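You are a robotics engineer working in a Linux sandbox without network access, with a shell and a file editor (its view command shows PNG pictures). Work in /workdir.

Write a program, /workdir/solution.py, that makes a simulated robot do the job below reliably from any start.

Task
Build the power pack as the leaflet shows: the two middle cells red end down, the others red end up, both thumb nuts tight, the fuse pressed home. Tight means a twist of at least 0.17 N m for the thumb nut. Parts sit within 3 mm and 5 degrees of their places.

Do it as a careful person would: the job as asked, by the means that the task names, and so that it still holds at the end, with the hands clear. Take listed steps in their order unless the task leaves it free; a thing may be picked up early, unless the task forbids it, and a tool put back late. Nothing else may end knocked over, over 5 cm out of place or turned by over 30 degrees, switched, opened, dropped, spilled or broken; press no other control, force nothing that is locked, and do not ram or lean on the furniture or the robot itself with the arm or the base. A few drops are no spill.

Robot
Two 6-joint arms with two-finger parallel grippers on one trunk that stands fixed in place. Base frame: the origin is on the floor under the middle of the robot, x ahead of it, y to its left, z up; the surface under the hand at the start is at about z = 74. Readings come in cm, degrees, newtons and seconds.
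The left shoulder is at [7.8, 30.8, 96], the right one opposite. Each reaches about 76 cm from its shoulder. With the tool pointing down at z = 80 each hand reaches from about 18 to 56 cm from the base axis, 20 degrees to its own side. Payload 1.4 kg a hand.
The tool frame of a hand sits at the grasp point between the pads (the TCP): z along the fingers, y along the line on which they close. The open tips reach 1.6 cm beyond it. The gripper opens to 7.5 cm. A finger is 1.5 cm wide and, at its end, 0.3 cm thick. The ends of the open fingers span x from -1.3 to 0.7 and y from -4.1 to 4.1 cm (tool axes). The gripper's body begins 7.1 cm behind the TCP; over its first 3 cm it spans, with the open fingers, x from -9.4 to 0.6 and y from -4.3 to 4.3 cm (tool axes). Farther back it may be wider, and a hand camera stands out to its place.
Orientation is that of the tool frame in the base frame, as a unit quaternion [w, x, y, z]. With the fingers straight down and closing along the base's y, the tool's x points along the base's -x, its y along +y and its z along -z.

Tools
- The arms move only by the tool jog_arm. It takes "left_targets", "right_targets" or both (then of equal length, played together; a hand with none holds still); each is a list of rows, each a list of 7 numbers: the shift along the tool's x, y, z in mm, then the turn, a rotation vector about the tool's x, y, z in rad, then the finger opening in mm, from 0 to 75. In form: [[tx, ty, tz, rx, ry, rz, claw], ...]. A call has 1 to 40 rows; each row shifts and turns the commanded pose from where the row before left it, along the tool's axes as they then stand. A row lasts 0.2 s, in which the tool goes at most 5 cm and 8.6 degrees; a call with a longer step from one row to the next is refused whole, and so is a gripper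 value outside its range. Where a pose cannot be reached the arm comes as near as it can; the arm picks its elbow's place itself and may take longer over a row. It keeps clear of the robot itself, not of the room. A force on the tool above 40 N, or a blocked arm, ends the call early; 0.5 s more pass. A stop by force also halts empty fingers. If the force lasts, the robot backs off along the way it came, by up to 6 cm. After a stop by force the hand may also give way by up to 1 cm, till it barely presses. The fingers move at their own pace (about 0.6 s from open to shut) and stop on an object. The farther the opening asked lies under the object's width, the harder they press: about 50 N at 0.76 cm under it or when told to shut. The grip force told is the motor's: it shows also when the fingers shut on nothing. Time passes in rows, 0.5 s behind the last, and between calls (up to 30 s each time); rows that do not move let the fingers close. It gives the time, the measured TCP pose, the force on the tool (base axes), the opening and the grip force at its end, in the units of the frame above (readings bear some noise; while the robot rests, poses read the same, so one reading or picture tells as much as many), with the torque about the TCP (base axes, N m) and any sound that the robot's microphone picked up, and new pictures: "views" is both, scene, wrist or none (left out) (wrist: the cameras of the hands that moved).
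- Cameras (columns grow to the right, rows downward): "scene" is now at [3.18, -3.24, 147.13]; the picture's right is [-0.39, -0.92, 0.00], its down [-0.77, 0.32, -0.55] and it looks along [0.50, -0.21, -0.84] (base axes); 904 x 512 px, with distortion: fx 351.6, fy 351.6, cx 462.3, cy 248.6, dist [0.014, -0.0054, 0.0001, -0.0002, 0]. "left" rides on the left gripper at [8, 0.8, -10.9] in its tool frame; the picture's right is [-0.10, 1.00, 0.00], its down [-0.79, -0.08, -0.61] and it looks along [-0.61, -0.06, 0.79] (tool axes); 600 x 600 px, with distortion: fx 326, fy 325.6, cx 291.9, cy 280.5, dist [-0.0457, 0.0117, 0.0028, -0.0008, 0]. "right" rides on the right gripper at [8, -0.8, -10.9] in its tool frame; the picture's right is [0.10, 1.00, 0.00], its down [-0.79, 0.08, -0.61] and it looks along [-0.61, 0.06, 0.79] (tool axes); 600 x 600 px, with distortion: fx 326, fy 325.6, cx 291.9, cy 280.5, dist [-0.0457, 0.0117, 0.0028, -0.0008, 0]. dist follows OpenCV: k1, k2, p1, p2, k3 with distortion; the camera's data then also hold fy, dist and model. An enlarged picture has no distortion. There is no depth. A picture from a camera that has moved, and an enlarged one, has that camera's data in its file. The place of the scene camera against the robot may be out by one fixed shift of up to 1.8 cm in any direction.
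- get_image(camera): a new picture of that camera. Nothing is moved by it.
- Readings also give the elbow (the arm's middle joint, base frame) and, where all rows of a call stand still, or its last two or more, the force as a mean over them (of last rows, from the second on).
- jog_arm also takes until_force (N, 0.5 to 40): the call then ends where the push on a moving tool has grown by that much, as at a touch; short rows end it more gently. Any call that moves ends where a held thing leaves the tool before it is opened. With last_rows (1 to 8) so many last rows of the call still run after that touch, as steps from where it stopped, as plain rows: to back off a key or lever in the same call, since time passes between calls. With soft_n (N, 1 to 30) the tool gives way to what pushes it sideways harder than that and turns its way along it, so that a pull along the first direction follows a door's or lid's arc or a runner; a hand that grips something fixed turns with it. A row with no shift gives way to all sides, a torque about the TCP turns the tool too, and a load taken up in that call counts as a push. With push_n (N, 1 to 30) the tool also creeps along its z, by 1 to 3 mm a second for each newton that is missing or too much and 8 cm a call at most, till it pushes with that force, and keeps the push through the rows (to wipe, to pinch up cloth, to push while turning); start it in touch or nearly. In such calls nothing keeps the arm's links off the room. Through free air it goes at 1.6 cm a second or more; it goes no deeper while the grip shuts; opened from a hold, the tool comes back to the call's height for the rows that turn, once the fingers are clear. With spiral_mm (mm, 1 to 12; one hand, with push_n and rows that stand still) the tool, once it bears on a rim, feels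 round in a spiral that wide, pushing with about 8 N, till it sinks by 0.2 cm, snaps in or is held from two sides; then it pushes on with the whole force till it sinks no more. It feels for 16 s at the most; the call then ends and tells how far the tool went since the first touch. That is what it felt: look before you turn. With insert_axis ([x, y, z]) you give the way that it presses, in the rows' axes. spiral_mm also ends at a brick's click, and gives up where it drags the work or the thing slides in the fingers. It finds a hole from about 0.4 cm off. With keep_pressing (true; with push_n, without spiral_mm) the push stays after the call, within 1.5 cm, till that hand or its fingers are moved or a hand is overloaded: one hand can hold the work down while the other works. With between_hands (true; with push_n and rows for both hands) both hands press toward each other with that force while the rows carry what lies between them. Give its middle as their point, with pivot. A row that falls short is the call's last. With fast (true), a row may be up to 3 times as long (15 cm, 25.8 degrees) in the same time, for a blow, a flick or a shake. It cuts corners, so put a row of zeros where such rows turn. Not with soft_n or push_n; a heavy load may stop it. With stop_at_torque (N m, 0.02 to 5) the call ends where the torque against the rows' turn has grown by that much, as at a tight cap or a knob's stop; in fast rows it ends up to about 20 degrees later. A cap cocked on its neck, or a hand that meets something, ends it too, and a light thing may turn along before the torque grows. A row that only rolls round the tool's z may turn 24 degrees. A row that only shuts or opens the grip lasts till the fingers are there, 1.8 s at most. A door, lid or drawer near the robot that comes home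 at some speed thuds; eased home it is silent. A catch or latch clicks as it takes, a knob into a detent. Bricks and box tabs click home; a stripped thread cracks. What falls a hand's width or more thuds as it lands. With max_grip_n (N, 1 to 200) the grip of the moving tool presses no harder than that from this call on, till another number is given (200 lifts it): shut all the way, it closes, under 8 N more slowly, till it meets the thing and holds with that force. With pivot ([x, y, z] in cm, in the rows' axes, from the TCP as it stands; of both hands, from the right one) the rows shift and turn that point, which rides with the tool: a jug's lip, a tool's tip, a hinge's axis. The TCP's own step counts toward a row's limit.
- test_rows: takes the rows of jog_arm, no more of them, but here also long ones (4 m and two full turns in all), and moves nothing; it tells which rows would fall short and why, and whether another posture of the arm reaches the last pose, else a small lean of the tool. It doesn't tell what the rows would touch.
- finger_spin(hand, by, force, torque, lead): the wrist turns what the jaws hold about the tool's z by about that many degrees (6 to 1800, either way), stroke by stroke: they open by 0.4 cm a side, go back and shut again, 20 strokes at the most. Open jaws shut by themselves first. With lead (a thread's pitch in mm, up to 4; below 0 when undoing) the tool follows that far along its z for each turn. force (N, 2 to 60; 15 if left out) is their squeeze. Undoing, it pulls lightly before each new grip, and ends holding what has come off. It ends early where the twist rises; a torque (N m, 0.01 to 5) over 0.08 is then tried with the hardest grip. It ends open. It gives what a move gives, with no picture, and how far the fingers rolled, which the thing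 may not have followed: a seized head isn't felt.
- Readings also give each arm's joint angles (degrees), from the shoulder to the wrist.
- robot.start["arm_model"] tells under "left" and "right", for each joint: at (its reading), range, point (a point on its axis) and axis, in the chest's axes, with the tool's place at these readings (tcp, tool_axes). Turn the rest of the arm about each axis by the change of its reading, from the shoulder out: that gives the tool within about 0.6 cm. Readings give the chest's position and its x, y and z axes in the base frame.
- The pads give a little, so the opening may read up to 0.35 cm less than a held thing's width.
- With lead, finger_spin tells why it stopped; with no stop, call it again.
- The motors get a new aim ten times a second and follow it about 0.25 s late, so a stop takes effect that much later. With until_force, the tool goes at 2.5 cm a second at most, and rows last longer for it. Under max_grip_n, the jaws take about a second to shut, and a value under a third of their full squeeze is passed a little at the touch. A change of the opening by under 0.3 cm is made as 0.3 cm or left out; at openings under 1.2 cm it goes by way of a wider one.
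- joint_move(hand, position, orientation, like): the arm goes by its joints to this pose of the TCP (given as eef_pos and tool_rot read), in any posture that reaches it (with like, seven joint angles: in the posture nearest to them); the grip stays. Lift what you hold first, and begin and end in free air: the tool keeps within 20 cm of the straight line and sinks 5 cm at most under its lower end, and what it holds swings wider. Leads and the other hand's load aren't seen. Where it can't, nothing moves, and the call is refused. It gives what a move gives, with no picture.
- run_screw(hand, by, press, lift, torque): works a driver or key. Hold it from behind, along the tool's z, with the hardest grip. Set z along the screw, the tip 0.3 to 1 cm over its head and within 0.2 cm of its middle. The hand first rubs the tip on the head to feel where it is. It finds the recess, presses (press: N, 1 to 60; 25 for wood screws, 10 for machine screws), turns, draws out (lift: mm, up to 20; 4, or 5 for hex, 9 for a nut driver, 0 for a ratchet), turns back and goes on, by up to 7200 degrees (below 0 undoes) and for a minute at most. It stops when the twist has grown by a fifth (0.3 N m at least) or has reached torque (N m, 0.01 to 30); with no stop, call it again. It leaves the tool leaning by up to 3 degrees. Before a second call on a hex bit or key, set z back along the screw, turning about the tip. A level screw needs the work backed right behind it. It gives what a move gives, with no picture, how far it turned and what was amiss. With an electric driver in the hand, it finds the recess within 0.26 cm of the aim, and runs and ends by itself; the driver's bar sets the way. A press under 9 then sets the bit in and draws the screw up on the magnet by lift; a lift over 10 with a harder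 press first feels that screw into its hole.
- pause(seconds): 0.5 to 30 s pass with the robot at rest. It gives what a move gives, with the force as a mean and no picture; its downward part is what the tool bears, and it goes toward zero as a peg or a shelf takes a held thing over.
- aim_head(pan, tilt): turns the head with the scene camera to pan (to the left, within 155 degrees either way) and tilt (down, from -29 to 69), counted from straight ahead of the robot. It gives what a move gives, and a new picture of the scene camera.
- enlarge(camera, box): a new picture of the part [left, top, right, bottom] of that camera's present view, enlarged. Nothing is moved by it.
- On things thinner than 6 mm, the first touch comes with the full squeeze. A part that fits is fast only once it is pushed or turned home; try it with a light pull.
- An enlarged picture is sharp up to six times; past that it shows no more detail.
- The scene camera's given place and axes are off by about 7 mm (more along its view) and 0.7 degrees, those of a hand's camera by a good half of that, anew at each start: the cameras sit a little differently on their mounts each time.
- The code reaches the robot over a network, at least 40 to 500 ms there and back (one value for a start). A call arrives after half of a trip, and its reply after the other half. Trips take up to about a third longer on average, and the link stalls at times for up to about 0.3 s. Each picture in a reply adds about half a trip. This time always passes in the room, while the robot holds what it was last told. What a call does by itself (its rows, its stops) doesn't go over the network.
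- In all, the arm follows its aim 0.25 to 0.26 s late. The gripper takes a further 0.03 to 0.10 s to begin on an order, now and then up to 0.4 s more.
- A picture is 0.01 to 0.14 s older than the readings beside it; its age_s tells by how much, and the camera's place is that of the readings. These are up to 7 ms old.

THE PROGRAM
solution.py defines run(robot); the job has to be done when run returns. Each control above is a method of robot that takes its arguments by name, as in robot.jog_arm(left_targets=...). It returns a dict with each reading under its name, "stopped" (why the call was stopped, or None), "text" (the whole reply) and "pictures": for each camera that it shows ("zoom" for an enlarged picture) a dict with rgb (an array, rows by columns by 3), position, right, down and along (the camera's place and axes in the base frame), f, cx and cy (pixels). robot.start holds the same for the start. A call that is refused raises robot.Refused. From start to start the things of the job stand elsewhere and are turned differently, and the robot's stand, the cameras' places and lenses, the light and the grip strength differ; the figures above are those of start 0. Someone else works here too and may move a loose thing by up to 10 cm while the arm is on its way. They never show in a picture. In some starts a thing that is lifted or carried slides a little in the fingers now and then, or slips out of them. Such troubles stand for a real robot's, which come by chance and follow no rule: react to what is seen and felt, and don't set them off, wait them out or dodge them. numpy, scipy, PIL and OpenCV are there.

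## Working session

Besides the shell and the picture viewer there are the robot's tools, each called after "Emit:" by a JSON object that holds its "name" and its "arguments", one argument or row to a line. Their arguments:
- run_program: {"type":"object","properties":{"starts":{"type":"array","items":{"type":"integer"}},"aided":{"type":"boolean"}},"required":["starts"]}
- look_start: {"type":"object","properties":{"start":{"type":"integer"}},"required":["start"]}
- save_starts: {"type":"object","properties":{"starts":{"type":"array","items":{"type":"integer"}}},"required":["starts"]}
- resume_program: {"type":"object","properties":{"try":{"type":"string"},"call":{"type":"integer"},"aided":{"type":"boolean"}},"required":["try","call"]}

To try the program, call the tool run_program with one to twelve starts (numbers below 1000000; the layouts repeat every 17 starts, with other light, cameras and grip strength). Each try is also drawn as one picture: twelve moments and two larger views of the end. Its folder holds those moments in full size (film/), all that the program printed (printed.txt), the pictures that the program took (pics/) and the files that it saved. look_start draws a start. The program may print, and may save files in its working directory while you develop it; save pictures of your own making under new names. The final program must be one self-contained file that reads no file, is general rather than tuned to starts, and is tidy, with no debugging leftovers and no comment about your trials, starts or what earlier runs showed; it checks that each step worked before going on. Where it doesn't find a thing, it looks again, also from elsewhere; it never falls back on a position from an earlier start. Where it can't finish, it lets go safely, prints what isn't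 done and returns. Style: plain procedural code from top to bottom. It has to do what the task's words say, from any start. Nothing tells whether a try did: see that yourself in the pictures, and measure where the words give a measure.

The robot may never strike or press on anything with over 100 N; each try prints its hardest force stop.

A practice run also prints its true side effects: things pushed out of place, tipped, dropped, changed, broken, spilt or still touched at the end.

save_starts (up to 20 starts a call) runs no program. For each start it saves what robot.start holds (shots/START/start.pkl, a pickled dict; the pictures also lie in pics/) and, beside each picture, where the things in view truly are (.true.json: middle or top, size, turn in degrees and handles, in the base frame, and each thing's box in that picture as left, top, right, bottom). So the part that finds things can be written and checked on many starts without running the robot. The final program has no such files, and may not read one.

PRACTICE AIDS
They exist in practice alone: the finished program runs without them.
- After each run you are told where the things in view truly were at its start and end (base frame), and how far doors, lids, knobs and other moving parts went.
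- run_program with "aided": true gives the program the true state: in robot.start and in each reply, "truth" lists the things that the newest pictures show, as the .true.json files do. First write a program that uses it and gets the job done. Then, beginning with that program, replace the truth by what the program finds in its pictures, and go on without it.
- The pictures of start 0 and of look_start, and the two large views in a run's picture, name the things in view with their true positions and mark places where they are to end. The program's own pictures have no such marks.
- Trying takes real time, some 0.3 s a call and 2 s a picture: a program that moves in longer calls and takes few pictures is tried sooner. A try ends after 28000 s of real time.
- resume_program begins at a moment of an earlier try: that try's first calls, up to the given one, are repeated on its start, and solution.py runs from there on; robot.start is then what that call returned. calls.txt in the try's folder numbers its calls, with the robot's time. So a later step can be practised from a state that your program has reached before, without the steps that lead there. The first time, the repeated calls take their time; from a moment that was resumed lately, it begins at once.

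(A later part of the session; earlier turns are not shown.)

```bash
cd /workdir/dev; cat src/i_hand.py src/k_nut.py
```

```text
# ----------------------------------------------------------------------------- moving about

def move(arm, path, speed, **options):
    stopped = drive(arm, paced(arm, path, speed), **options)
    need(not stopped, "the %s hand was stopped: %s" % (arm["hand"], stopped))


def glide(arm, T, speed=8.0, **options):
    """Moves the tool along a straight line."""
    path = straight(arm["hand"], tool(arm), T)
    need(path, "a move leaves the %s arm's reach" % arm["hand"])
    move(arm, path, speed, **options)


def fly(bench, arm, q):
    """Goes to these joint angles by a free way. An arm that has been missing its aim takes it afresh."""
    if abs(arm["sag"]).max() > 0.4:
        renew_aim(arm)
    move(arm, route(bench, arm, q), 24)
    if abs(arm["sag"]).max() > 0.4:
        renew_aim(arm)


def park(bench, arm):
    if abs(arm["q"] - park_pose(arm["hand"])).max() > 4:
        fly(bench, arm, park_pose(arm["hand"]))


def travel(bench, arm, T, alone=True):
    """Takes a hand to a pose through free air, by itself unless the other hand is to stay."""
    need(room(arm["hand"], T) > -1, "a place is out of the %s arm's reach" % arm["hand"])
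    if alone:
        park(bench, other_arm(bench, arm))
    fly(bench, arm, inverse(arm["hand"], T))


def lift(arm, height, up=UP, speed=7.0):
    """Lifts the tool along up, by height or as far as the arm reaches."""
    poses = [lifted(tool(arm), share * height, up) for share in (1, 0.85, 0.7, 0.55, 0.4)]
    glide(arm, next((T for T in poses if inverse(arm["hand"], T) is not None), poses[0]), speed)


# ----------------------------------------------------------------------------- close looks

def company(bench, but=()):
    """All known things but these, with the poses of the held ones brought up to date."""
    for arm in bench["arms"]:
        if arm["held"]:
            arm["held"]["pose"] = tool(arm) @ arm["hold"]
    return without(bench["things"], but)


def forget(bench, thing):
    bench["things"] = without(bench["things"], [thing])
    bench["last_seen"][thing["kind"]] = middle_of(thing)


def close_look(bench, arm, things, margin):
    """A picture of these things from a hand, in which the other hand is known to be in the way."""
    company(bench)
    picture = look(arm, np.concatenate([corners_of(shape_of(thing), thing["pose"]) for thing in things]), margin)
    other = other_arm(bench, arm)
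    if np.linalg.norm(tool(other)[:3, 3] - tool(arm)[:3, 3]) < 25:
        picture["own"] += placed(hand_outline(round(other["width"], 1)), inv(picture["frame"]) @ tool(other))
    return picture


def locate(bench, picture, thing, reach):
    """Finds a thing on the table again, within reach of where it was. Tells whether it is there."""
    kind, rest = thing["kind"], company(bench, [thing])
    turns = (0, -7, 7) if KINDS[kind]["period"] or thing["pose"][2, 2] ** 2 < 0.9 else (0,)
    spread = np.maximum(leeway(kind), (1, 1, 0.2, 5, 5, 8) if thing.get("askew") else (1, 1, 0.3, 1.2, 1.2, 1))
    T, score = track(picture, shape_of(thing), thing["pose"], turns, reach, rest, spread, slack=0.2)
    found = [T] * (score > 0.55)
    if kind == "nut" and 0.3 < score < 0.8:  # it may have tipped onto its rim
        found += spot(picture, kind, rest, footprint(corners_of(NUT, T)), least=max(score + 0.12, 0.7))
    thing["pose"] = found[-1] if found else thing["pose"]
    return bool(found)


def find_again(bench, part, picture, reach):
    if not locate(bench, picture, part, reach):
        forget(bench, part)
        raise Trouble("the %s is not where it was" % part["kind"])


def see_hold(bench, arm, picture, margin=0.05):
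    """Measures how a part lies between the fingers. A new pose must fit better than the last by margin.

    Tells whether the part is seen."""
    part, hand = arm["held"], tool(arm)
    shape, T, rest = shape_of(part), hand @ arm["hold"], company(bench, [part])
    others = in_sight(picture, T, 8, rest)
    best = (T, fit(picture, shape, T, hand, (1e-3,) * 6, others, (0.1,))[1] + margin)
    if best[1] < 1:
        best = max(best, fit(picture, shape, T, hand, (0.2, 0.15, 0.2, 1, 2.5, 1), others, (0.4, 0.2)), key=lambda f: f[1])
    if best[1] < 0.75:
        slid, score = track(picture, shape, T, (0, -8, 8, -16, 16), 1.5, rest, (0.5, 0.5, 0.15, 1, 1, 6),
                            hand[:3, :3] @ rx(90), 0.15)
        best = max(best, (slid, score - 0.08), key=lambda f: f[1])
    if best[1] > 0.4:
        arm["hold"] = inv(hand) @ best[0]
    return best[1] > 0.4


def check_hold(bench, arm, picture=None, margin=0.05):
    picture = picture or close_look(bench, arm, [arm["held"]], 1.5)
    need(see_hold(bench, arm, picture, margin), "the %s is not seen between the fingers" % arm["held"]["kind"])


def mounted(bench):
    """The parts that sit on the base."""
    return [thing for thing in bench["things"] if "seat" in thing]


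def set_base(bench, T):
    bench["base"]["pose"] = T
    for thing in mounted(bench):
        thing["pose"] = T @ thing["seat"]


def pack(bench):
    return [bench["base"]] + mounted(bench)


def pack_shape(bench):
    return BASE + [s for thing in mounted(bench) for s in placed(shape_of(thing), thing["seat"])]


def see_pack(bench, picture, reach=0.0):
    """Measures the pose of the base with all that sits on it: afresh within reach, or else with care from the last."""
    T, shape, rest = bench["base"]["pose"], pack_shape(bench), company(bench, pack(bench))
    found, score = fit(picture, shape, T, T @ pose(p=5 * UP), (0.2, 0.2, 0.15, 0.5, 0.5, 0.8) if not reach
                       else (0.6, 0.6, 0.4, 1.5, 1.5, 3), in_sight(picture, T, 11, rest), (max(reach / 4, 0.3), 0.2))
    if score < 0.7 and reach:
        found, score = max((found, score), track(picture, shape, T, (0, -6, 6), reach, rest, (1, 1, 0.4, 1.5, 1.5, 5)),
                           key=lambda f: f[1])
    need(score >= (0.5 if reach else 0.35), "the base is not where it was")
    if score >= 0.5:
        set_base(bench, found)


# ----------------------------------------------------------------------------- picking up and putting down

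def grasp(arm, part, grip, T, up, rise):
    """Comes onto a part along up, to tool pose T, and shuts the fingers on it."""
    for height in (rise, 2.0):
        above = lifted(T, height, up)
        if np.linalg.norm(np.cross(tool(arm)[:3, 3] - above[:3, 3], up)) > 0.25 or height < rise:
            glide(arm, above)
        glide(arm, T, 6, free=False)
        miss = difference(tool(arm), T)
        if (abs(miss[:3]) < (0.25, 0.35, 0.25)).all():
            break
    need((abs(miss[:3]) < (0.6, 0.7, 0.45)).all(), "the fingers do not get round the %s" % part["kind"])
    set_fingers(arm, 0)
    if not -0.45 < arm["width"] - grip["width"] < 0.25:
        set_fingers(arm, grip["width"] + PLAY)
        lift(arm, rise, up)
        raise Trouble("the fingers did not shut on the %s" % part["kind"])
    offset = difference(tool(arm), T) * (1, 0, 1, 0, 1, 0)
    part.update({flag: False for flag in ("askew", "fallen") if flag in part})
    arm.update(held=part, grip=grip, hold=nudge(np.eye(4), offset) @ inv(grip["tool"]))


def release(arm, up, rise, play=PLAY):
    """Opens the fingers and draws them off along up."""
    arm["held"] = None
    set_fingers(arm, arm["grip"]["width"] + play)
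    lift(arm, rise, up)


def pick_up(bench, part, plan):
    """Picks up a part as planned, unless a close look at it and at what is next to it shows no room for the fingers."""
    arm, grip, kind = bench["arms"][plan["hand"] == "left"], plan["grip"], part["kind"]
    arm["claw"] = min(grip["width"] + PLAY, 7.5)
    bench["tried"].append(grip)
    travel(bench, arm, lifted(plan["tool"], 3.5, plan["up"]))
    near = [thing for thing in standing(bench, [part] + pack(bench)) if thing["kind"] != "leaflet"
            and gap(hand_at(plan["tool"], arm["claw"]), [body_at(thing["kind"], thing["pose"])]) < 1.5]
    picture = close_look(bench, arm, [part], 3.5)
    find_again(bench, part, picture, 2.0)
    if "fallen" in part:
        part["pose"] = true_side(picture, kind, part["pose"], company(bench, [part]))
    for thing in near:
        locate(bench, picture, thing, 1.2)
    fresh = stance(arm["hand"], kind, part["pose"], grip, obstacles(bench, [part]), near=plan["tool"])
    if not fresh:
        grip["doubt"] += 0.6
        return
    grasp(arm, part, grip, fresh["tool"], fresh["up"], 3.5)
    lift(arm, 4.5 if part["pose"][2, 3] > TABLE + 4 else 3.0)
    check_hold(bench, arm, margin=-0.05)


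def put_down(bench, arm, job=None):
    """Sets what a hand holds on a free spot of the table."""
    company(bench)
    part, put = arm["held"], best_rest(bench, arm["held"], arm["hand"], arm["grip"], job)
    need(put, "there is no place to put the %s down" % part["kind"])
    travel(bench, arm, lifted(put["part"], 2.0) @ inv(arm["hold"]))
    see_hold(bench, arm, close_look(bench, arm, [part], 1.5))
    glide(arm, lifted(put["part"], -0.25) @ inv(arm["hold"]), 4, free=False)
    part["pose"] = pose(put["part"][:3, :3], (tool(arm) @ arm["hold"])[:3, 3])
    release(arm, UP, 3.5)


def drag(bench, part, hand, T, shift):
    """Draws a part out into the open, with the shut fingertips on top of it."""
    arm, before = bench["arms"][hand == "left"], middle_of(part)
    arm["claw"] = 3.0
    travel(bench, arm, lifted(T, 2.5))
    find_again(bench, part, close_look(bench, arm, [part], 3.5), 2.0)
    T = pose(p=(middle_of(part) - before) * (1, 1, 0)) @ T
    set_fingers(arm, 0)
    glide(arm, lifted(T, 0.8))
    glide(arm, lifted(T, -0.2), 3, free=False)
    glide(arm, lifted(pose(p=shift) @ T, -0.2), 3, free=False, press=3)
    lift(arm, 2.5)
    set_fingers(arm, 3.0)
    part["pose"] = pose(p=0.7 * shift) @ part["pose"]
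    find_again(bench, part, close_look(bench, arm, [part], 4.5), 0.7 * np.linalg.norm(shift) + 0.5)


def hand_over(bench, giver, place):
    """Passes a part to the other hand, which takes it from another side."""
    taker, part, take = other_arm(bench, giver), giver["held"], place["take"]
    bench["tried"].append(take)
    travel(bench, giver, place["part"] @ inv(giver["hold"]))
    check_hold(bench, giver)
    taker["claw"] = take["width"] + PLAY
    T = tool(giver) @ giver["hold"] @ place["turn"]
    travel(bench, taker, T @ lifted(take["tool"], 3.5, take["up"]), alone=False)
    picture = close_look(bench, taker, [part], 2.5)
    T, score = track(picture, shape_of(part), T, (0,), 1.5, [], (0.6, 0.6, 0.3, 0.5, 0.5, 0.5), picture["frame"][:3, :3], 0.15)
    need(score > 0.5, "the %s hand does not see the %s that it is to take" % (taker["hand"], part["kind"]))
    grasp(taker, part, take, T @ take["tool"], T[:3, :3] @ take["up"], 3.5)
    release(giver, (tool(giver) @ giver["hold"])[:3, :3] @ giver["grip"]["up"], 4.0)
    park(bench, giver)


# ----------------------------------------------------------------------------- screwing a nut down
# The pack stands loose on the table. While a nut is wrung tight, the hand bears down on it, or the pack would turn along.

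PITCH, NUT_HOME, SNUG, TIGHT = 0.1, 8.65, 0.125, 0.28


def on_nut(nut, turn, height=0.0):
    """The tool's pose on a nut that sits on its rod, turned clockwise by turn."""
    return nut["pose"] @ pose(pointing(-turn), (0, 0, 0.62 + TIP + height))


def stroke_ends(bench, hand, nut):
    """The first and the last turn of the longest stroke that a hand can make round a nut."""
    around, poses = obstacles(bench, pack(bench)), {turn: on_nut(nut, turn) for turn in range(0, 360, 4)}
    rolls = sorted((inverse(hand, T)[5], turn) for turn, T in poses.items()
                   if min(room(hand, lifted(T, z)) for z in (0, 2.5)) > 6 and gap(hand_at(T, 4), around) > 1)
    rolls = np.reshape(rolls, (-1, 2))
    turns = max(np.split(rolls[:, 1], np.flatnonzero(np.diff(rolls[:, 0]) > 9) + 1), key=len)
    return turns[:1].sum() + np.array([0, 4 * max(len(turns) - 1, 0)])


def swing(arm, nut, turns, heights=(0,), press=0.0):
    """Rolls the hand round a nut from one turn to another, through a series of heights.

    While it presses on the nut it goes slowly, so as not to drag the pack about."""
    n = int(abs(turns[1] - turns[0]) / (7.2 if press else 15)) + 3
    pace = np.minimum(1, np.minimum(np.arange(n) + 1, np.arange(n)[::-1] + 0.7) / 2.5)
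    path = [inverse(arm["hand"], on_nut(nut, np.interp(s, (0, 1), turns), np.interp(s, np.linspace(0, 1, len(heights)), heights)))
            for s in np.cumsum(pace) / pace.sum()]
    need(all(q is not None for q in path), "the nut is out of the %s arm's reach" % arm["hand"])
    stopped = drive(arm, path, fast=not press, free=not press, press=press)
    need(not stopped, "the hand on the nut was stopped: %s" % stopped)


def turn_of(arm, nut, ends):
    """How far round a nut the hand stands, counted like the ends of its stroke."""
    R = (inv(on_nut(nut, ends.mean())) @ tool(arm))[:3, :3]
    return ends.mean() + np.degrees(np.arctan2(R[1, 0], R[0, 0]))


def see_nut(bench, arm, nut, swung=0):
    """Measures the pose of the pack, which may have swung round the nut by so many degrees, and the nut's height on its rod."""
    picture, shape = close_look(bench, arm, [bench["base"], nut], 0.7), pack_shape(bench)
    fits, others = [], in_sight(picture, nut["pose"], 15, company(bench, pack(bench)))
    for turn in range(0, int(swung), 7):
        T = nut["pose"] @ pose(rz(-turn)) @ inv(nut["pose"]) @ bench["base"]["pose"]
        fits.append(fit(picture, shape, T, nut["pose"], (0.4, 0.4, 0.15, 0.5, 0.5, 4), others))
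        if fits[-1][1] > 0.62:
            break
    if fits:
        set_base(bench, max(fits, key=lambda f: f[1])[0])
    see_pack(bench, picture, 1.5)
    others = in_sight(picture, nut["pose"], 2, company(bench, [nut]))
    starts = [lifted(nut["pose"], NUT_HOME + height - nut["seat"][2, 3]) for height in (0.05, 0.3, 0.55)]
    T, score = max((fit(picture, NUT, A, A, (0.05, 0.05, 0.2, 0.5, 0.5, 0.5), others, (0.2,)) for A in starts), key=lambda f: f[1])
    need(score > 0.4, "the nut is not seen on its rod")
    nut.update(seat=lifted(nut["seat"], T[2, 3] - nut["pose"][2, 3]), pose=lifted(nut["pose"], T[2, 3] - nut["pose"][2, 3]))


def is_tight(twists):
    """Whether the twists that were felt since a nut got snug show it to be tight."""
    return len(twists) > 2 and np.mean(twists[-2:]) > TIGHT or len(twists) > 9 and np.mean(twists[-6:]) > TIGHT - 0.06


def screw_on(arm, nut, ends):
    """Turns the gripped nut to the end of the stroke, or till it is tight: the nearer to its seat, the shorter the steps."""
    turn, twists, press = ends[0], nut["twists"], 6
    while turn < ends[1] and not is_tight(twists) and len(twists) < 13 and arm["width"] > 1.9:
        while twists and press < 26:
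            press += 10
            swing(arm, nut, (turn, turn), press=press)
        left = nut["seat"][2, 3] - NUT_HOME - PITCH * (turn - ends[0]) / 360
        last, turn = turn, min(turn + (4 if twists else max(30, 360 * (left - 0.2) / PITCH)), ends[1])
        swing(arm, nut, (last, turn), press=press)
        twists.append(arm["reply"][arm["hand"] + "_ft_torque"][2])
        if np.mean(twists[-3:]) < SNUG:
            twists.clear()
            press = 6


def tighten(bench, step):
    """Screws a step's nut down till it is tight, and looks whether it is down."""
    if not part_of(bench, step):
        seat_part(bench, step)
    nut = part_of(bench, step)
    nut["twists"] = nut.get("twists", [])[-3:]
    arm = max(bench["arms"], key=lambda a: np.ptp(stroke_ends(bench, a["hand"], nut)) - np.linalg.norm(tool(a) - nut["pose"]))
    ends, arm["claw"] = stroke_ends(bench, arm["hand"], nut), 3.9
    need(np.ptp(ends) > 40, "no hand has room to turn the nut")
    travel(bench, arm, on_nut(nut, ends[0], 2.5))
    see_nut(bench, arm, nut)
    for _ in range(int(3600 / np.ptp(ends)) + 4):
        if is_tight(nut["twists"]) or len(nut["twists"]) > 12:
            break
        ends = stroke_ends(bench, arm["hand"], nut)
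        for _ in range(2):
            miss = difference(tool(arm), on_nut(nut, ends[0]))
            if np.linalg.norm(miss[:3]) > 0.27 or abs(miss[5]) > 0.1:
                swing(arm, nut, (turn_of(arm, nut, ends), ends[0]), (max(miss[2], 0.6), 0.5, 0))
        set_fingers(arm, 0)
        need(arm["width"] > 1.9, "the fingers did not shut on the nut")
        try:
            screw_on(arm, nut, ends)
        finally:
            drive(arm, [arm["q"]], 1, free=False)
            arm["claw"] = 3.9
        turn = turn_of(arm, nut, ends)
        swing(arm, nut, (turn, ends[0]), (0.2, 0.5, 0.5, 0.5, 0.5, 0))
        see_nut(bench, arm, nut, turn - ends[0] + 8)
    lift(arm, 2.5)
    need(is_tight(nut["twists"]), "the nut does not get tight")
    need(nut["seat"][2, 3] < NUT_HOME + 0.25, "the nut has jammed before it is down")
```

```bash
cd /workdir/dev; cat src/l_base.py src/m_run.py src/c_models.py
```

```text
# ----------------------------------------------------------------------------- drawing the base near

TOLLS = dict.fromkeys(GRIPS, 1) | {"board": 2.5, "frame": 1.5}


def awkwardness(T):
    """How hard it is for the hands to work on a base at T; nil where all of it lies well within reach."""
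    x, y, _ = move_points(T, [(*at, 0) for at in POSTS + SOCKETS]).T
    return max(np.hypot(x - 6, 30 - abs(y)).max() - 42, 0) ** 2 / 4 + max(29 - x.min(), 0) ** 2 / 3


def slide_path(A, B):
    d = difference(A, B)
    n = int(max(np.linalg.norm(d[:3]) / 1.5, np.degrees(abs(d[5])) / 8)) + 1
    return [nudge(A, d * k / n) for k in range(n + 1)]


def plan_slide(bench):
    """The base's poses on the way to the best place for the work, and the parts that lie in that way."""
    start, things = bench["base"]["pose"], standing(bench, pack(bench))
    rim = np.argwhere(cv2.morphologyEx(bench["bare"], cv2.MORPH_GRADIENT, np.ones((2, 2))))[::3, ::-1] / MAP_SCALE + MAP_CORNER
    clouds = [move_points(thing["pose"], kind_body(thing["kind"])["points"])[::3, :2] for thing in things] + [rim]
    points, firsts = np.concatenate(clouds), np.cumsum([0] + [len(cloud) for cloud in clouds[:-1]])
    tolls = np.array([t.get("toll", TOLLS.get(t["kind"], 99)) for t in things] + [99])

    def gaps(T):
        return np.minimum.reduceat((abs((points - T[:2, 3]) @ T[:2, :2]) - BASE[0]["corners"].max(0)[:2]).max(1), firsts)

    options, at_start = [], gaps(start)
    for x, y, turn in itertools.product(np.arange(29, 46, 1.5), np.arange(-24, 25, 1.5), (0, -12, 12, -25, 25, -45, 45, -70, 70)):
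        T = pose(rz(turn) @ start[:3, :3], (x, y, start[2, 3]))
        options.append((awkwardness(T) + 1.2 + np.linalg.norm(T[:3, 3] - start[:3, 3]) / 20 + (turn / 40) ** 2, T))
    best = (awkwardness(start), [], [])
    for cost, T in sorted(options, key=lambda option: option[0]):
        if cost >= best[0]:
            break
        path = slide_path(start, T)
        hit = np.any([gaps(P) < np.minimum(1.4, at_start - 0.3 + 0.12 * k) for k, P in enumerate(path)], axis=0)
        hit |= gaps(T) < np.where(tolls < 99, 2.0, 0)
        if cost + tolls[hit].sum() < best[0]:
            best = (cost + tolls[hit].sum(), path, [thing for thing, bad in zip(things, hit) if bad])
    return best[1:]


def slide_base(bench, path):
    """Takes the base by a post and slides it over the table, as far along a path as one grip will go."""
    base, around, options = bench["base"], obstacles(bench, pack(bench)), []
    for hand, grip in itertools.product(SIDE, GRIPS["base"]):
        plan = stance(hand, "base", base["pose"], grip, obstacles(bench), 2.0, 8)
        poses = [T @ grip["tool"] for T in path] if plan else []
        poses = list(itertools.takewhile(lambda T: room(hand, T) > 3 and gap(hand_at(T, 3), around) > 0.8, poses))
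        while poses and room(hand, lifted(poses[-1], 8, -poses[-1][:3, 2])) < 1:
            poses.pop()
        if len(poses) > 1:
            options.append((plan["cost"] + strain(min(room(hand, T) for T in poses)) + 3 * (len(path) - len(poses)), plan, len(poses)))
    need(options, "no hand can draw the base nearer")
    _, plan, count = min(options, key=lambda option: option[0])
    arm, grip = bench["arms"][plan["hand"] == "left"], plan["grip"]
    arm["claw"] = grip["width"] + 2.0
    bench["tried"].append(grip)
    travel(bench, arm, lifted(plan["tool"], 8, plan["up"]))
    see_pack(bench, close_look(bench, arm, [base], 2.0), 2.0)
    grasp(arm, base, grip, base["pose"] @ grip["tool"], plan["up"], 8)
    end = pose(path[count - 1][:3, :3] @ path[0][:3, :3].T @ base["pose"][:3, :3], np.r_[path[count - 1][:2, 3], base["pose"][2, 3]])
    joints = [inverse(arm["hand"], T @ inv(arm["hold"])) for T in slide_path(base["pose"], end)[1:]]
    stopped = drive(arm, paced(arm, [q for q in joints if q is not None], 4), free=False)
    set_base(bench, level(tool(arm) @ arm["hold"]))
    release(arm, -tool(arm)[:3, 2], 8, 2.0)
    see_pack(bench, close_look(bench, arm, [base], 3.0), 3.0)
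    need(not stopped, "the base does not slide")


def shut_in(bench, T):
    """The loose parts that the finished pack at T would keep the hands from."""
    built = [body_at(step["kind"], T @ step["seat"]) for step in STEPS[:-1]] + [body_at("base", T)]
    near = [thing for thing in standing(bench, pack(bench)) if thing["kind"] in GRIPS and "toll" not in thing
            and np.linalg.norm(thing["pose"][:2, 3] - T[:2, 3]) < 20]
    picks = [best_pick(thing["kind"], thing["pose"], obstacles(bench, [thing] + pack(bench)) + built) for thing in near]
    return [thing for thing, pick in zip(near, picks) if not pick]


def last_job(bench, kind, T):
    """The job of the last part of a kind, with the base at T."""
    step = [step for step in STEPS if step["kind"] == kind][-1]
    return make_job(bench, kind, T @ step["seat"], step["rise"])


def set_aside(bench, parts, T):
    """Moves one of these parts to where it is not in the way, and at hand for a base at T.

    If there is no room for any of them, they are to be shunned."""
    picks = [(best_pick(part["kind"], part["pose"], obstacles(bench, [part]), hands=[hand]), part) for part in parts for hand in SIDE]
    options = []
    for plan, part in sorted((pick for pick in picks if pick[0]), key=lambda pick: pick[0]["total"]):
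        if not options or part is options[0][2]:
            job = last_job(bench, part["kind"], T)
            put = best_rest(bench, part, plan["hand"], plan["grip"], job, (ROOMY, SCANT))
            options += [(plan["total"] + put["total"], plan, part, job)] if put else []
    if options:
        _, plan, part, job = min(options, key=lambda option: option[0])
        pick_up(bench, part, plan)
        if holder(bench):
            put_down(bench, holder(bench), job)
    else:
        for part in parts:
            part["toll"] = 99


def ready_base(bench):
    """Brings the base to where the hands can work on it, after clearing the way."""
    if not holder(bench):
        hunt(bench, PARTS)
    for _ in range(14):
        path, parts = plan_slide(bench)
        end = (path or [bench["base"]["pose"]])[-1]
        bench["reserved"] *= 0
        for T, margin in [(T, 1.4) for T in path] + [(end, 2.0)]:
            footprint(move_points(T, prism(outline_box(8.15 + margin, 4.43 + margin), 0, 1, "none", step=9)["corners"]), bench["reserved"])
        parts = parts or shut_in(bench, end)
        if holder(bench):
            put_down(bench, holder(bench), last_job(bench, holder(bench)["held"]["kind"], end))
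        elif parts:
            set_aside(bench, parts, end)
        elif path:
            slide_base(bench, path)
        else:
            return
    raise Trouble("the base does not get within reach")


# ----------------------------------------------------------------------------- keeping track of the bench

def open_bench(robot, arms):
    """Parks the arms, calibrates them and the head's camera by the base, and finds all things."""
    for arm in arms:
        move(arm, between(arm["q"], park_pose(arm["hand"])), 20)
    picture = prepare(overview(robot))
    seen = spot(picture, "base", [], table_top(picture), spread=(2, 2, 2, 0.7, 0.7, 8), least=0.6)
    need(seen, "the base is not in sight")
    base = dict(kind="base", pose=calibrate(arms, level(seen[0])))
    bench = dict(robot=robot, arms=arms, base=base, things=[base], head_error=base["pose"] @ inv(seen[0]),
                 last_seen={}, reserved=np.zeros(MAP_SIZE[::-1], np.uint8))
    chart_bench(bench, dict(picture, frame=bench["head_error"] @ picture["frame"]))
    return bench


def missing(bench, kinds):
    return [kind for kind in kinds if lack(bench, kind)]


def lookouts(bench, place, count):
    """Arms and poses of their hands, well clear of everything, from which a place is seen."""
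    arm = bench["arms"][int(place[1] > 0)]
    poses = [forward(arm["hand"], q) for q in sighting_poses(arm["hand"], place, count)]
    return [(arm, T) for T in poses if gap(hand_at(T, 7.5), obstacles(bench)) > 2.5]


def go_and_stand(bench, arm, T):
    arm["claw"] = 7.5
    travel(bench, arm, T)


def size_up(bench, part, eye):
    """Looks from another side at a part that was seen from eye alone, to tell how far off it lies."""
    place, rest = middle_of(part), company(bench, [part])
    ray = unit(place - eye)

    def merit(lookout):
        camera = lookout[1] @ lookout[0]["mount"]
        outline = contour(shape_of(part), inv(camera) @ part["pose"], in_sight(dict(frame=camera), part["pose"], 8, rest))[0]
        return len(outline) * min(np.linalg.norm(np.cross(ray, unit(place - camera[:3, 3]))), 0.5)

    for arm, T in sorted(lookouts(bench, place, 8), key=merit)[-1:]:
        go_and_stand(bench, arm, T)
        picture = close_look(bench, arm, [part], 3.5)
        T, score = seek(picture, part["kind"], rest, place, [lifted(part["pose"], slide, ray) for slide in (0, -1, 1)])
        if score > 0.6:
            part["pose"] = T
            sight_line = unit(middle_of(part) - picture["frame"][:3, 3])
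            miss, slope = np.cross(ray, place - middle_of(part)), np.cross(ray, sight_line)
            part["pose"] = lifted(T, np.clip(miss @ slope / (slope @ slope + 0.08), -1.5, 1.5), sight_line)
        elif score < 0.35:
            forget(bench, part)


def look_for(bench, arm, kinds):
    """Looks from where a hand stands for the missing parts of these kinds."""
    wide, things, known = hand_picture(arm, 0, 0, np.inf), bench["things"], len(bench["things"])
    for kind in missing(bench, kinds):
        flat = spot(wide, kind, things, bench["table"], lack(bench, kind), least=0.7)
        seats = [bench["base"]["pose"] @ step["seat"] for step in STEPS if step["kind"] == kind and not part_of(bench, step)]
        for place in [T[:3, 3] for T in flat] + odd_places(wide, kind, things, bench["table"])[:lack(bench, kind) + 1]:
            if lack(bench, kind):
                T, score = seek(look(arm, [place], np.ptp(kind_body(kind)["points"]) / 2 + 4), kind, things, place, flat + seats)
                things += [dict(kind=kind, pose=T, askew=True, fallen=True)] if score > 0.68 else []
    for part in things[known:]:
        size_up(bench, part, wide["frame"][:3, 3])


def hunt(bench, kinds, afar=True):
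    """Looks with the hands' cameras for the missing parts of these kinds: where they were last seen, then all over the table."""
    places = [bench["last_seen"][kind][:2] for kind in kinds if kind in bench["last_seen"]] + [bench["base"]["pose"][:2, 3]]
    for x, y in places + afar * [(30, -3), (30, 3), (50, -8), (50, 8), (34, -30), (34, 28), (55, -35), (55, 25)]:
        for arm, T in lookouts(bench, np.array([x, y, TABLE]), 3) if missing(bench, kinds) else ():
            if missing(bench, kinds):
                go_and_stand(bench, arm, T)
                look_for(bench, arm, kinds)
    bench["last_seen"].clear()


def survey(bench):
    """Looks from the head whether all is where it was, and forgets the parts that are not."""
    picture = prepare(overview(bench["robot"]))
    picture["frame"] = bench["head_error"] @ picture["frame"]
    shape, rest, T = pack_shape(bench), company(bench, pack(bench)), bench["base"]["pose"]
    found, score = track(picture, shape, T, (0,), 1.0, rest, (1, 1, 0.3, 0.5, 0.5, 3))
    if score < 0.6:
        found, score = max((found, score), track(picture, shape, T, range(-45, 46, 9), 11, [], (1, 1, 0.3, 0.5, 0.5, 5), slack=0.4),
                           key=lambda f: f[1])
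    if score > 0.45 and np.linalg.norm(found - T) > 0.6:
        set_base(bench, level(found))
    for thing in standing(bench, pack(bench)):
        if thing["kind"] in COUNTS:
            hidden = len(contour(shape_of(thing), inv(picture["frame"]) @ thing["pose"],
                                 in_sight(picture, thing["pose"], 8, company(bench, [thing])))[0]) < 30
            seen = dict(thing)
            if not locate(dict(bench, things=company(bench, [thing])), picture, seen, 1.0) and not hidden:
                forget(bench, thing)
            elif np.linalg.norm((middle_of(seen) - middle_of(thing))[:2]) > 0.8:
                thing.update(seen)
    find_missing(bench, picture, FIXTURES)


def clear_hands(bench):
    """Notes what has slipped out of the fingers, lifts the hands off the work and parks them."""
    company(bench)
    for arm in bench["arms"]:
        set_fingers(arm, arm["claw"])
        if has_lost(arm):
            forget(bench, arm["held"])
            arm["held"] = None
        if not arm["held"] and arm["claw"] == 0:
            set_fingers(arm, arm["width"] + 1.0)
        if tool(arm)[2, 3] < TABLE + 16:
            T = forward(arm["hand"], raised(arm["hand"], arm["q"], tool(arm)[2, 3] + 6))
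            drive(arm, paced(arm, straight(arm["hand"], tool(arm), T) or [inverse(arm["hand"], T)], 6))
    for arm in bench["arms"]:
        renew_aim(arm)
        park(bench, arm)


def persist(bench, action, *details):
    """Does a piece of the work. After trouble, it takes stock and tries again, and shuns the grips that have failed.

    Tells whether it is done."""
    for grip in itertools.chain(*GRIPS.values()):
        grip["doubt"] = 0.0
    for attempt in range(7):
        bench["tried"] = []
        try:
            if attempt:
                clear_hands(bench)
                survey(bench)
                lost = [kind for kind in PARTS if kind in bench["last_seen"]]
                if holder(bench) and (attempt > 1 or lost):
                    put_down(bench, holder(bench))
                hunt(bench, lost, afar=False)
            action(bench, *details)
            return True
        except (Trouble, bench["robot"].Refused) as trouble:
            print("Trouble:", trouble)
            for grip in bench["tried"]:
                grip["doubt"] += 0.6
    return False


def let_go(bench):
    """Puts down what is still held, and takes the hands away from the work."""
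    for _ in range(3):
        try:
            clear_hands(bench)
            if not holder(bench):
                return
            put_down(bench, holder(bench))
        except (Trouble, bench["robot"].Refused) as trouble:
            print("Trouble:", trouble)


# ----------------------------------------------------------------------------- the job

def run(robot):
    arms, bench = [make_arm(robot, hand) for hand in ("right", "left")], None
    work = [("set up the base", ready_base, ())]
    for step in STEPS:
        work.append(("fit the " + step["name"], seat_part, (step,)))
        work += [("tighten the " + step["name"], tighten, (step,))] * (step["kind"] == "nut")
    for _ in range(3):
        try:
            bench = bench or open_bench(robot, arms)
        except Trouble as trouble:
            print("Trouble:", trouble)
    while bench and work and persist(bench, work[0][1], *work[0][2]):
        work.pop(0)
    if bench:
        let_go(bench)
    print("Not done: " + ", ".join(name for name, _, _ in work) if work else "The pack is built.")


# ----------------------------------------------------------------------------- the parts
# Each part's frame sits in the middle of its underside, with z up and x along the pack.

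COLUMN, ROW, POST = 2.7, 1.7, 5.61
SOCKETS = [(i * COLUMN, j * ROW) for i in (0, -1, 1) for j in (1, -1)]
POSTS = [(-POST, 0), (POST, 0)]


def decal(outline, z, colour, step=0.2):
    return prism(outline, z, z + 0.01, colour, step=step)


def white_plate(outline, height, holes):
    """Only the top of a white plate stands out from the table; its sides are in shade."""
    return [prism(outline, 0, height - 0.02, "none", holes), prism(outline, height - 0.02, height, "white", holes)]


BASE = [prism(outline_box(8.13, 4.42), 0, 1.1, "none"), decal(outline_box(8.115, 4.405), 1.11, "white", 0.3),
        prism(outline_box(4.29, 3.08, 0.37), 1.12, 2.6, "black", [(x, y, 1.0) for x, y in SOCKETS]),
        prism(outline_box(0.77, 1.27, 0.15, (7.41, 0)), 1.12, 2.31, "brass", bevel=0.12)]
BASE += [decal(outline_disc(0.62, at), 1.2, "white") for at in SOCKETS]
BASE += [prism(outline_disc(0.647, at, 6, np.pi / 6), 1.12, 6.25, "brass") for at in POSTS]
BASE += [prism(outline_disc(0.3, at, 16), 6.25, 9.87, "grey", bevel=0.08) for at in POSTS]
BASE += [decal(outline_box(*arm, at=(x, -3.8)), 1.12, "red") for x in (-COLUMN, COLUMN)
         for arm in ((0.415, 0.108), (0.108, 0.415))]
CELL = [prism(outline_disc(0.92), 0, 5.25, "green", bevel=0.05),
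        prism(outline_disc(0.92), 5.25, 6.5, "red", bevel=0.05),
        decal(outline_disc(0.415), 6.5, "grey"), decal(outline_disc(0.73), -0.01, "grey")]
FRAME = white_plate(outline_box(6.61, 2.985, 0.42), 0.8, [(*at, 0.965) for at in SOCKETS] + [(*at, 0.345) for at in POSTS])
FRAME += [prism(outline_box(6.61, 2.985, 0.42), -0.02, 0, "white", [(*at, 1.14) for at in SOCKETS] + [(*at, 0.345) for at in POSTS])]
WIDE = [prism(outline_box(2.6, 2.95, 0.5), 0, 1.2, "blue", bevel=0.03), decal(outline_box(2.01, 2.26), 1.2, "copper")]
NARROW = [prism(outline_box(1.25, 2.95, 0.5), 0, 1.2, "red", bevel=0.03), decal(outline_box(0.66, 2.26), 1.2, "copper")]
BOARD = [prism(outline_box(6.59, 2.485), 1.3, 1.6, "green", [(x, y, 0.378) for x, y in POSTS]),
         prism(outline_box(1.69, 0.585), 1.6, 2.87, "black"),
         prism(outline_box(1.085, 0.435, at=(-2.51, -1.85)), 1.6, 2.39, "white")]
BOARD += [prism(outline_box(0.4, 0.45, at=(x, 1.66)), 1.6, 1.82, "black") for x in (-0.6, 0.6, 1.8, 3.0)]
BOARD += [prism(outline_disc(0.6, at, 8), 0, 1.3, "none", [(*at, 0.378)]) for at in POSTS]
NUT = [prism(outline_disc(1.205), 0.43, 1.39, "brass", [(0, 0, 0.34)], step=0.15)]
NUT += placed([prism(outline_disc(0.68, n=16), -0.43, 0, "brass", [(0, 0, 0.34)], step=0.15)], pose(rx(180)))
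FUSE = [prism(outline_box(1.44, 0.45, 0.1), 1.19, 3.3, "orange", bevel=0.08, step=0.15)]
FUSE += [prism(outline_box(0.41, 0.03, at=(x, 0)), 0, 1.19, "grey", step=0.15) for x in (-0.83, 0.83)]
HOLDER = white_plate(outline_box(6.6, 4.6, 0.5), 1.6, [(x, y, 1.0) for x in (-4.6, 0, 4.6) for y in (-2.7, 2.7)])
REST = [prism(outline_box(8.75, 3.5), 0, 0.5, "wood", step=0.4),
        prism(outline_box(0.48, 3.2, at=(-6.6, 0)), 0.5, 1.6, "wood", step=0.4),
        prism(outline_box(0.48, 3.2, at=(1.4, 0)), 0.5, 1.6, "wood", step=0.4),
        prism(outline_box(0.9, 1.8, at=(6.85, 0)), 0.5, 2.1, "wood", step=0.4)]
LEAFLET = placed([prism(outline_box(15.1, 21.1, at=(15.1, 0)), -0.1, 0, "white", step=0.8)], pose(ry(-60)))
LEAFLET += [hull([(x, y, z) for x, z in ((0.4, 0), (15.5, 26), (24, 26), (24, 0)) for y in (-21, 21)], step=1.5)]


# ----------------------------------------------------------------------------- the hand

TIP = 1.5
FINGER = [(TIP, -0.45, 0.65, 0.27), (-1.2, -2.7, 0.68, 0.72), (-4.2, -5.3, 0.7, 2.1), (-7.1, -8.8, 0.7, 2.1)]


def block(xs, ys, zs):
    return hull([(x, y, z) for x in xs for y in ys for z in zs])


def fingers(opening, pad=0.0):
    """The fingers in the tool's frame, grown by pad."""
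    return [hull([(x, side * (opening / 2 + y), z + pad * (z > 0)) for z, x0, x1, thick in levels
                  for x in (x0 - pad, x1 + pad) for y in (-pad, thick + pad)])
            for side in (-1, 1) for levels in zip(FINGER, FINGER[1:])]


def fingertips():
    """The faces that make the outline of the wide open fingers, as the hand's camera sees it."""
    solids = []
    for side in (-1, 1):
        inner = ((0.65, 1.4), (-0.41, 1.4), (-1.61, 0.1), (-4.23, -3.9), (0.65, -3.9))
        solids.append(hull([(x, side * y, z) for x, z in inner for y in (3.765, 3.785)], "black", 0.08))
        for edge in (((1.4, 0.25), (-0.94, 0.67), (-3.9, 0.67)), ((0.06, 0.1), (-3.9, 1.88))):
            solids.append(hull([(x, side * (3.765 + y), z) for z, thick in edge for y in (0.01, thick)
                                for x in (0.62, 0.64)], "black", 0.08))
    return [dict(s, edges=s["edges"][s["edges"][:, 2] > -2.9]) for s in solids]


PALM = [block((-9.8, 1.2), (-5.2, 5.2), (-6.2, -10.2))]
WRIST = [block((6.3, 10), (-2.7, 2.7), (-9.2, -13.4)), block((-1, 8), (-1.5, 1.5), (-10, -14)),
         block((-8.4, -0.4), (-4, 4), (-10, -17)), block((-9.9, 1.1), (-5.5, 5.5), (-14, -28))]
ROBOT_PLATE = [block((-10, 17), (-48, 48), (81.5, 86.5))]
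```

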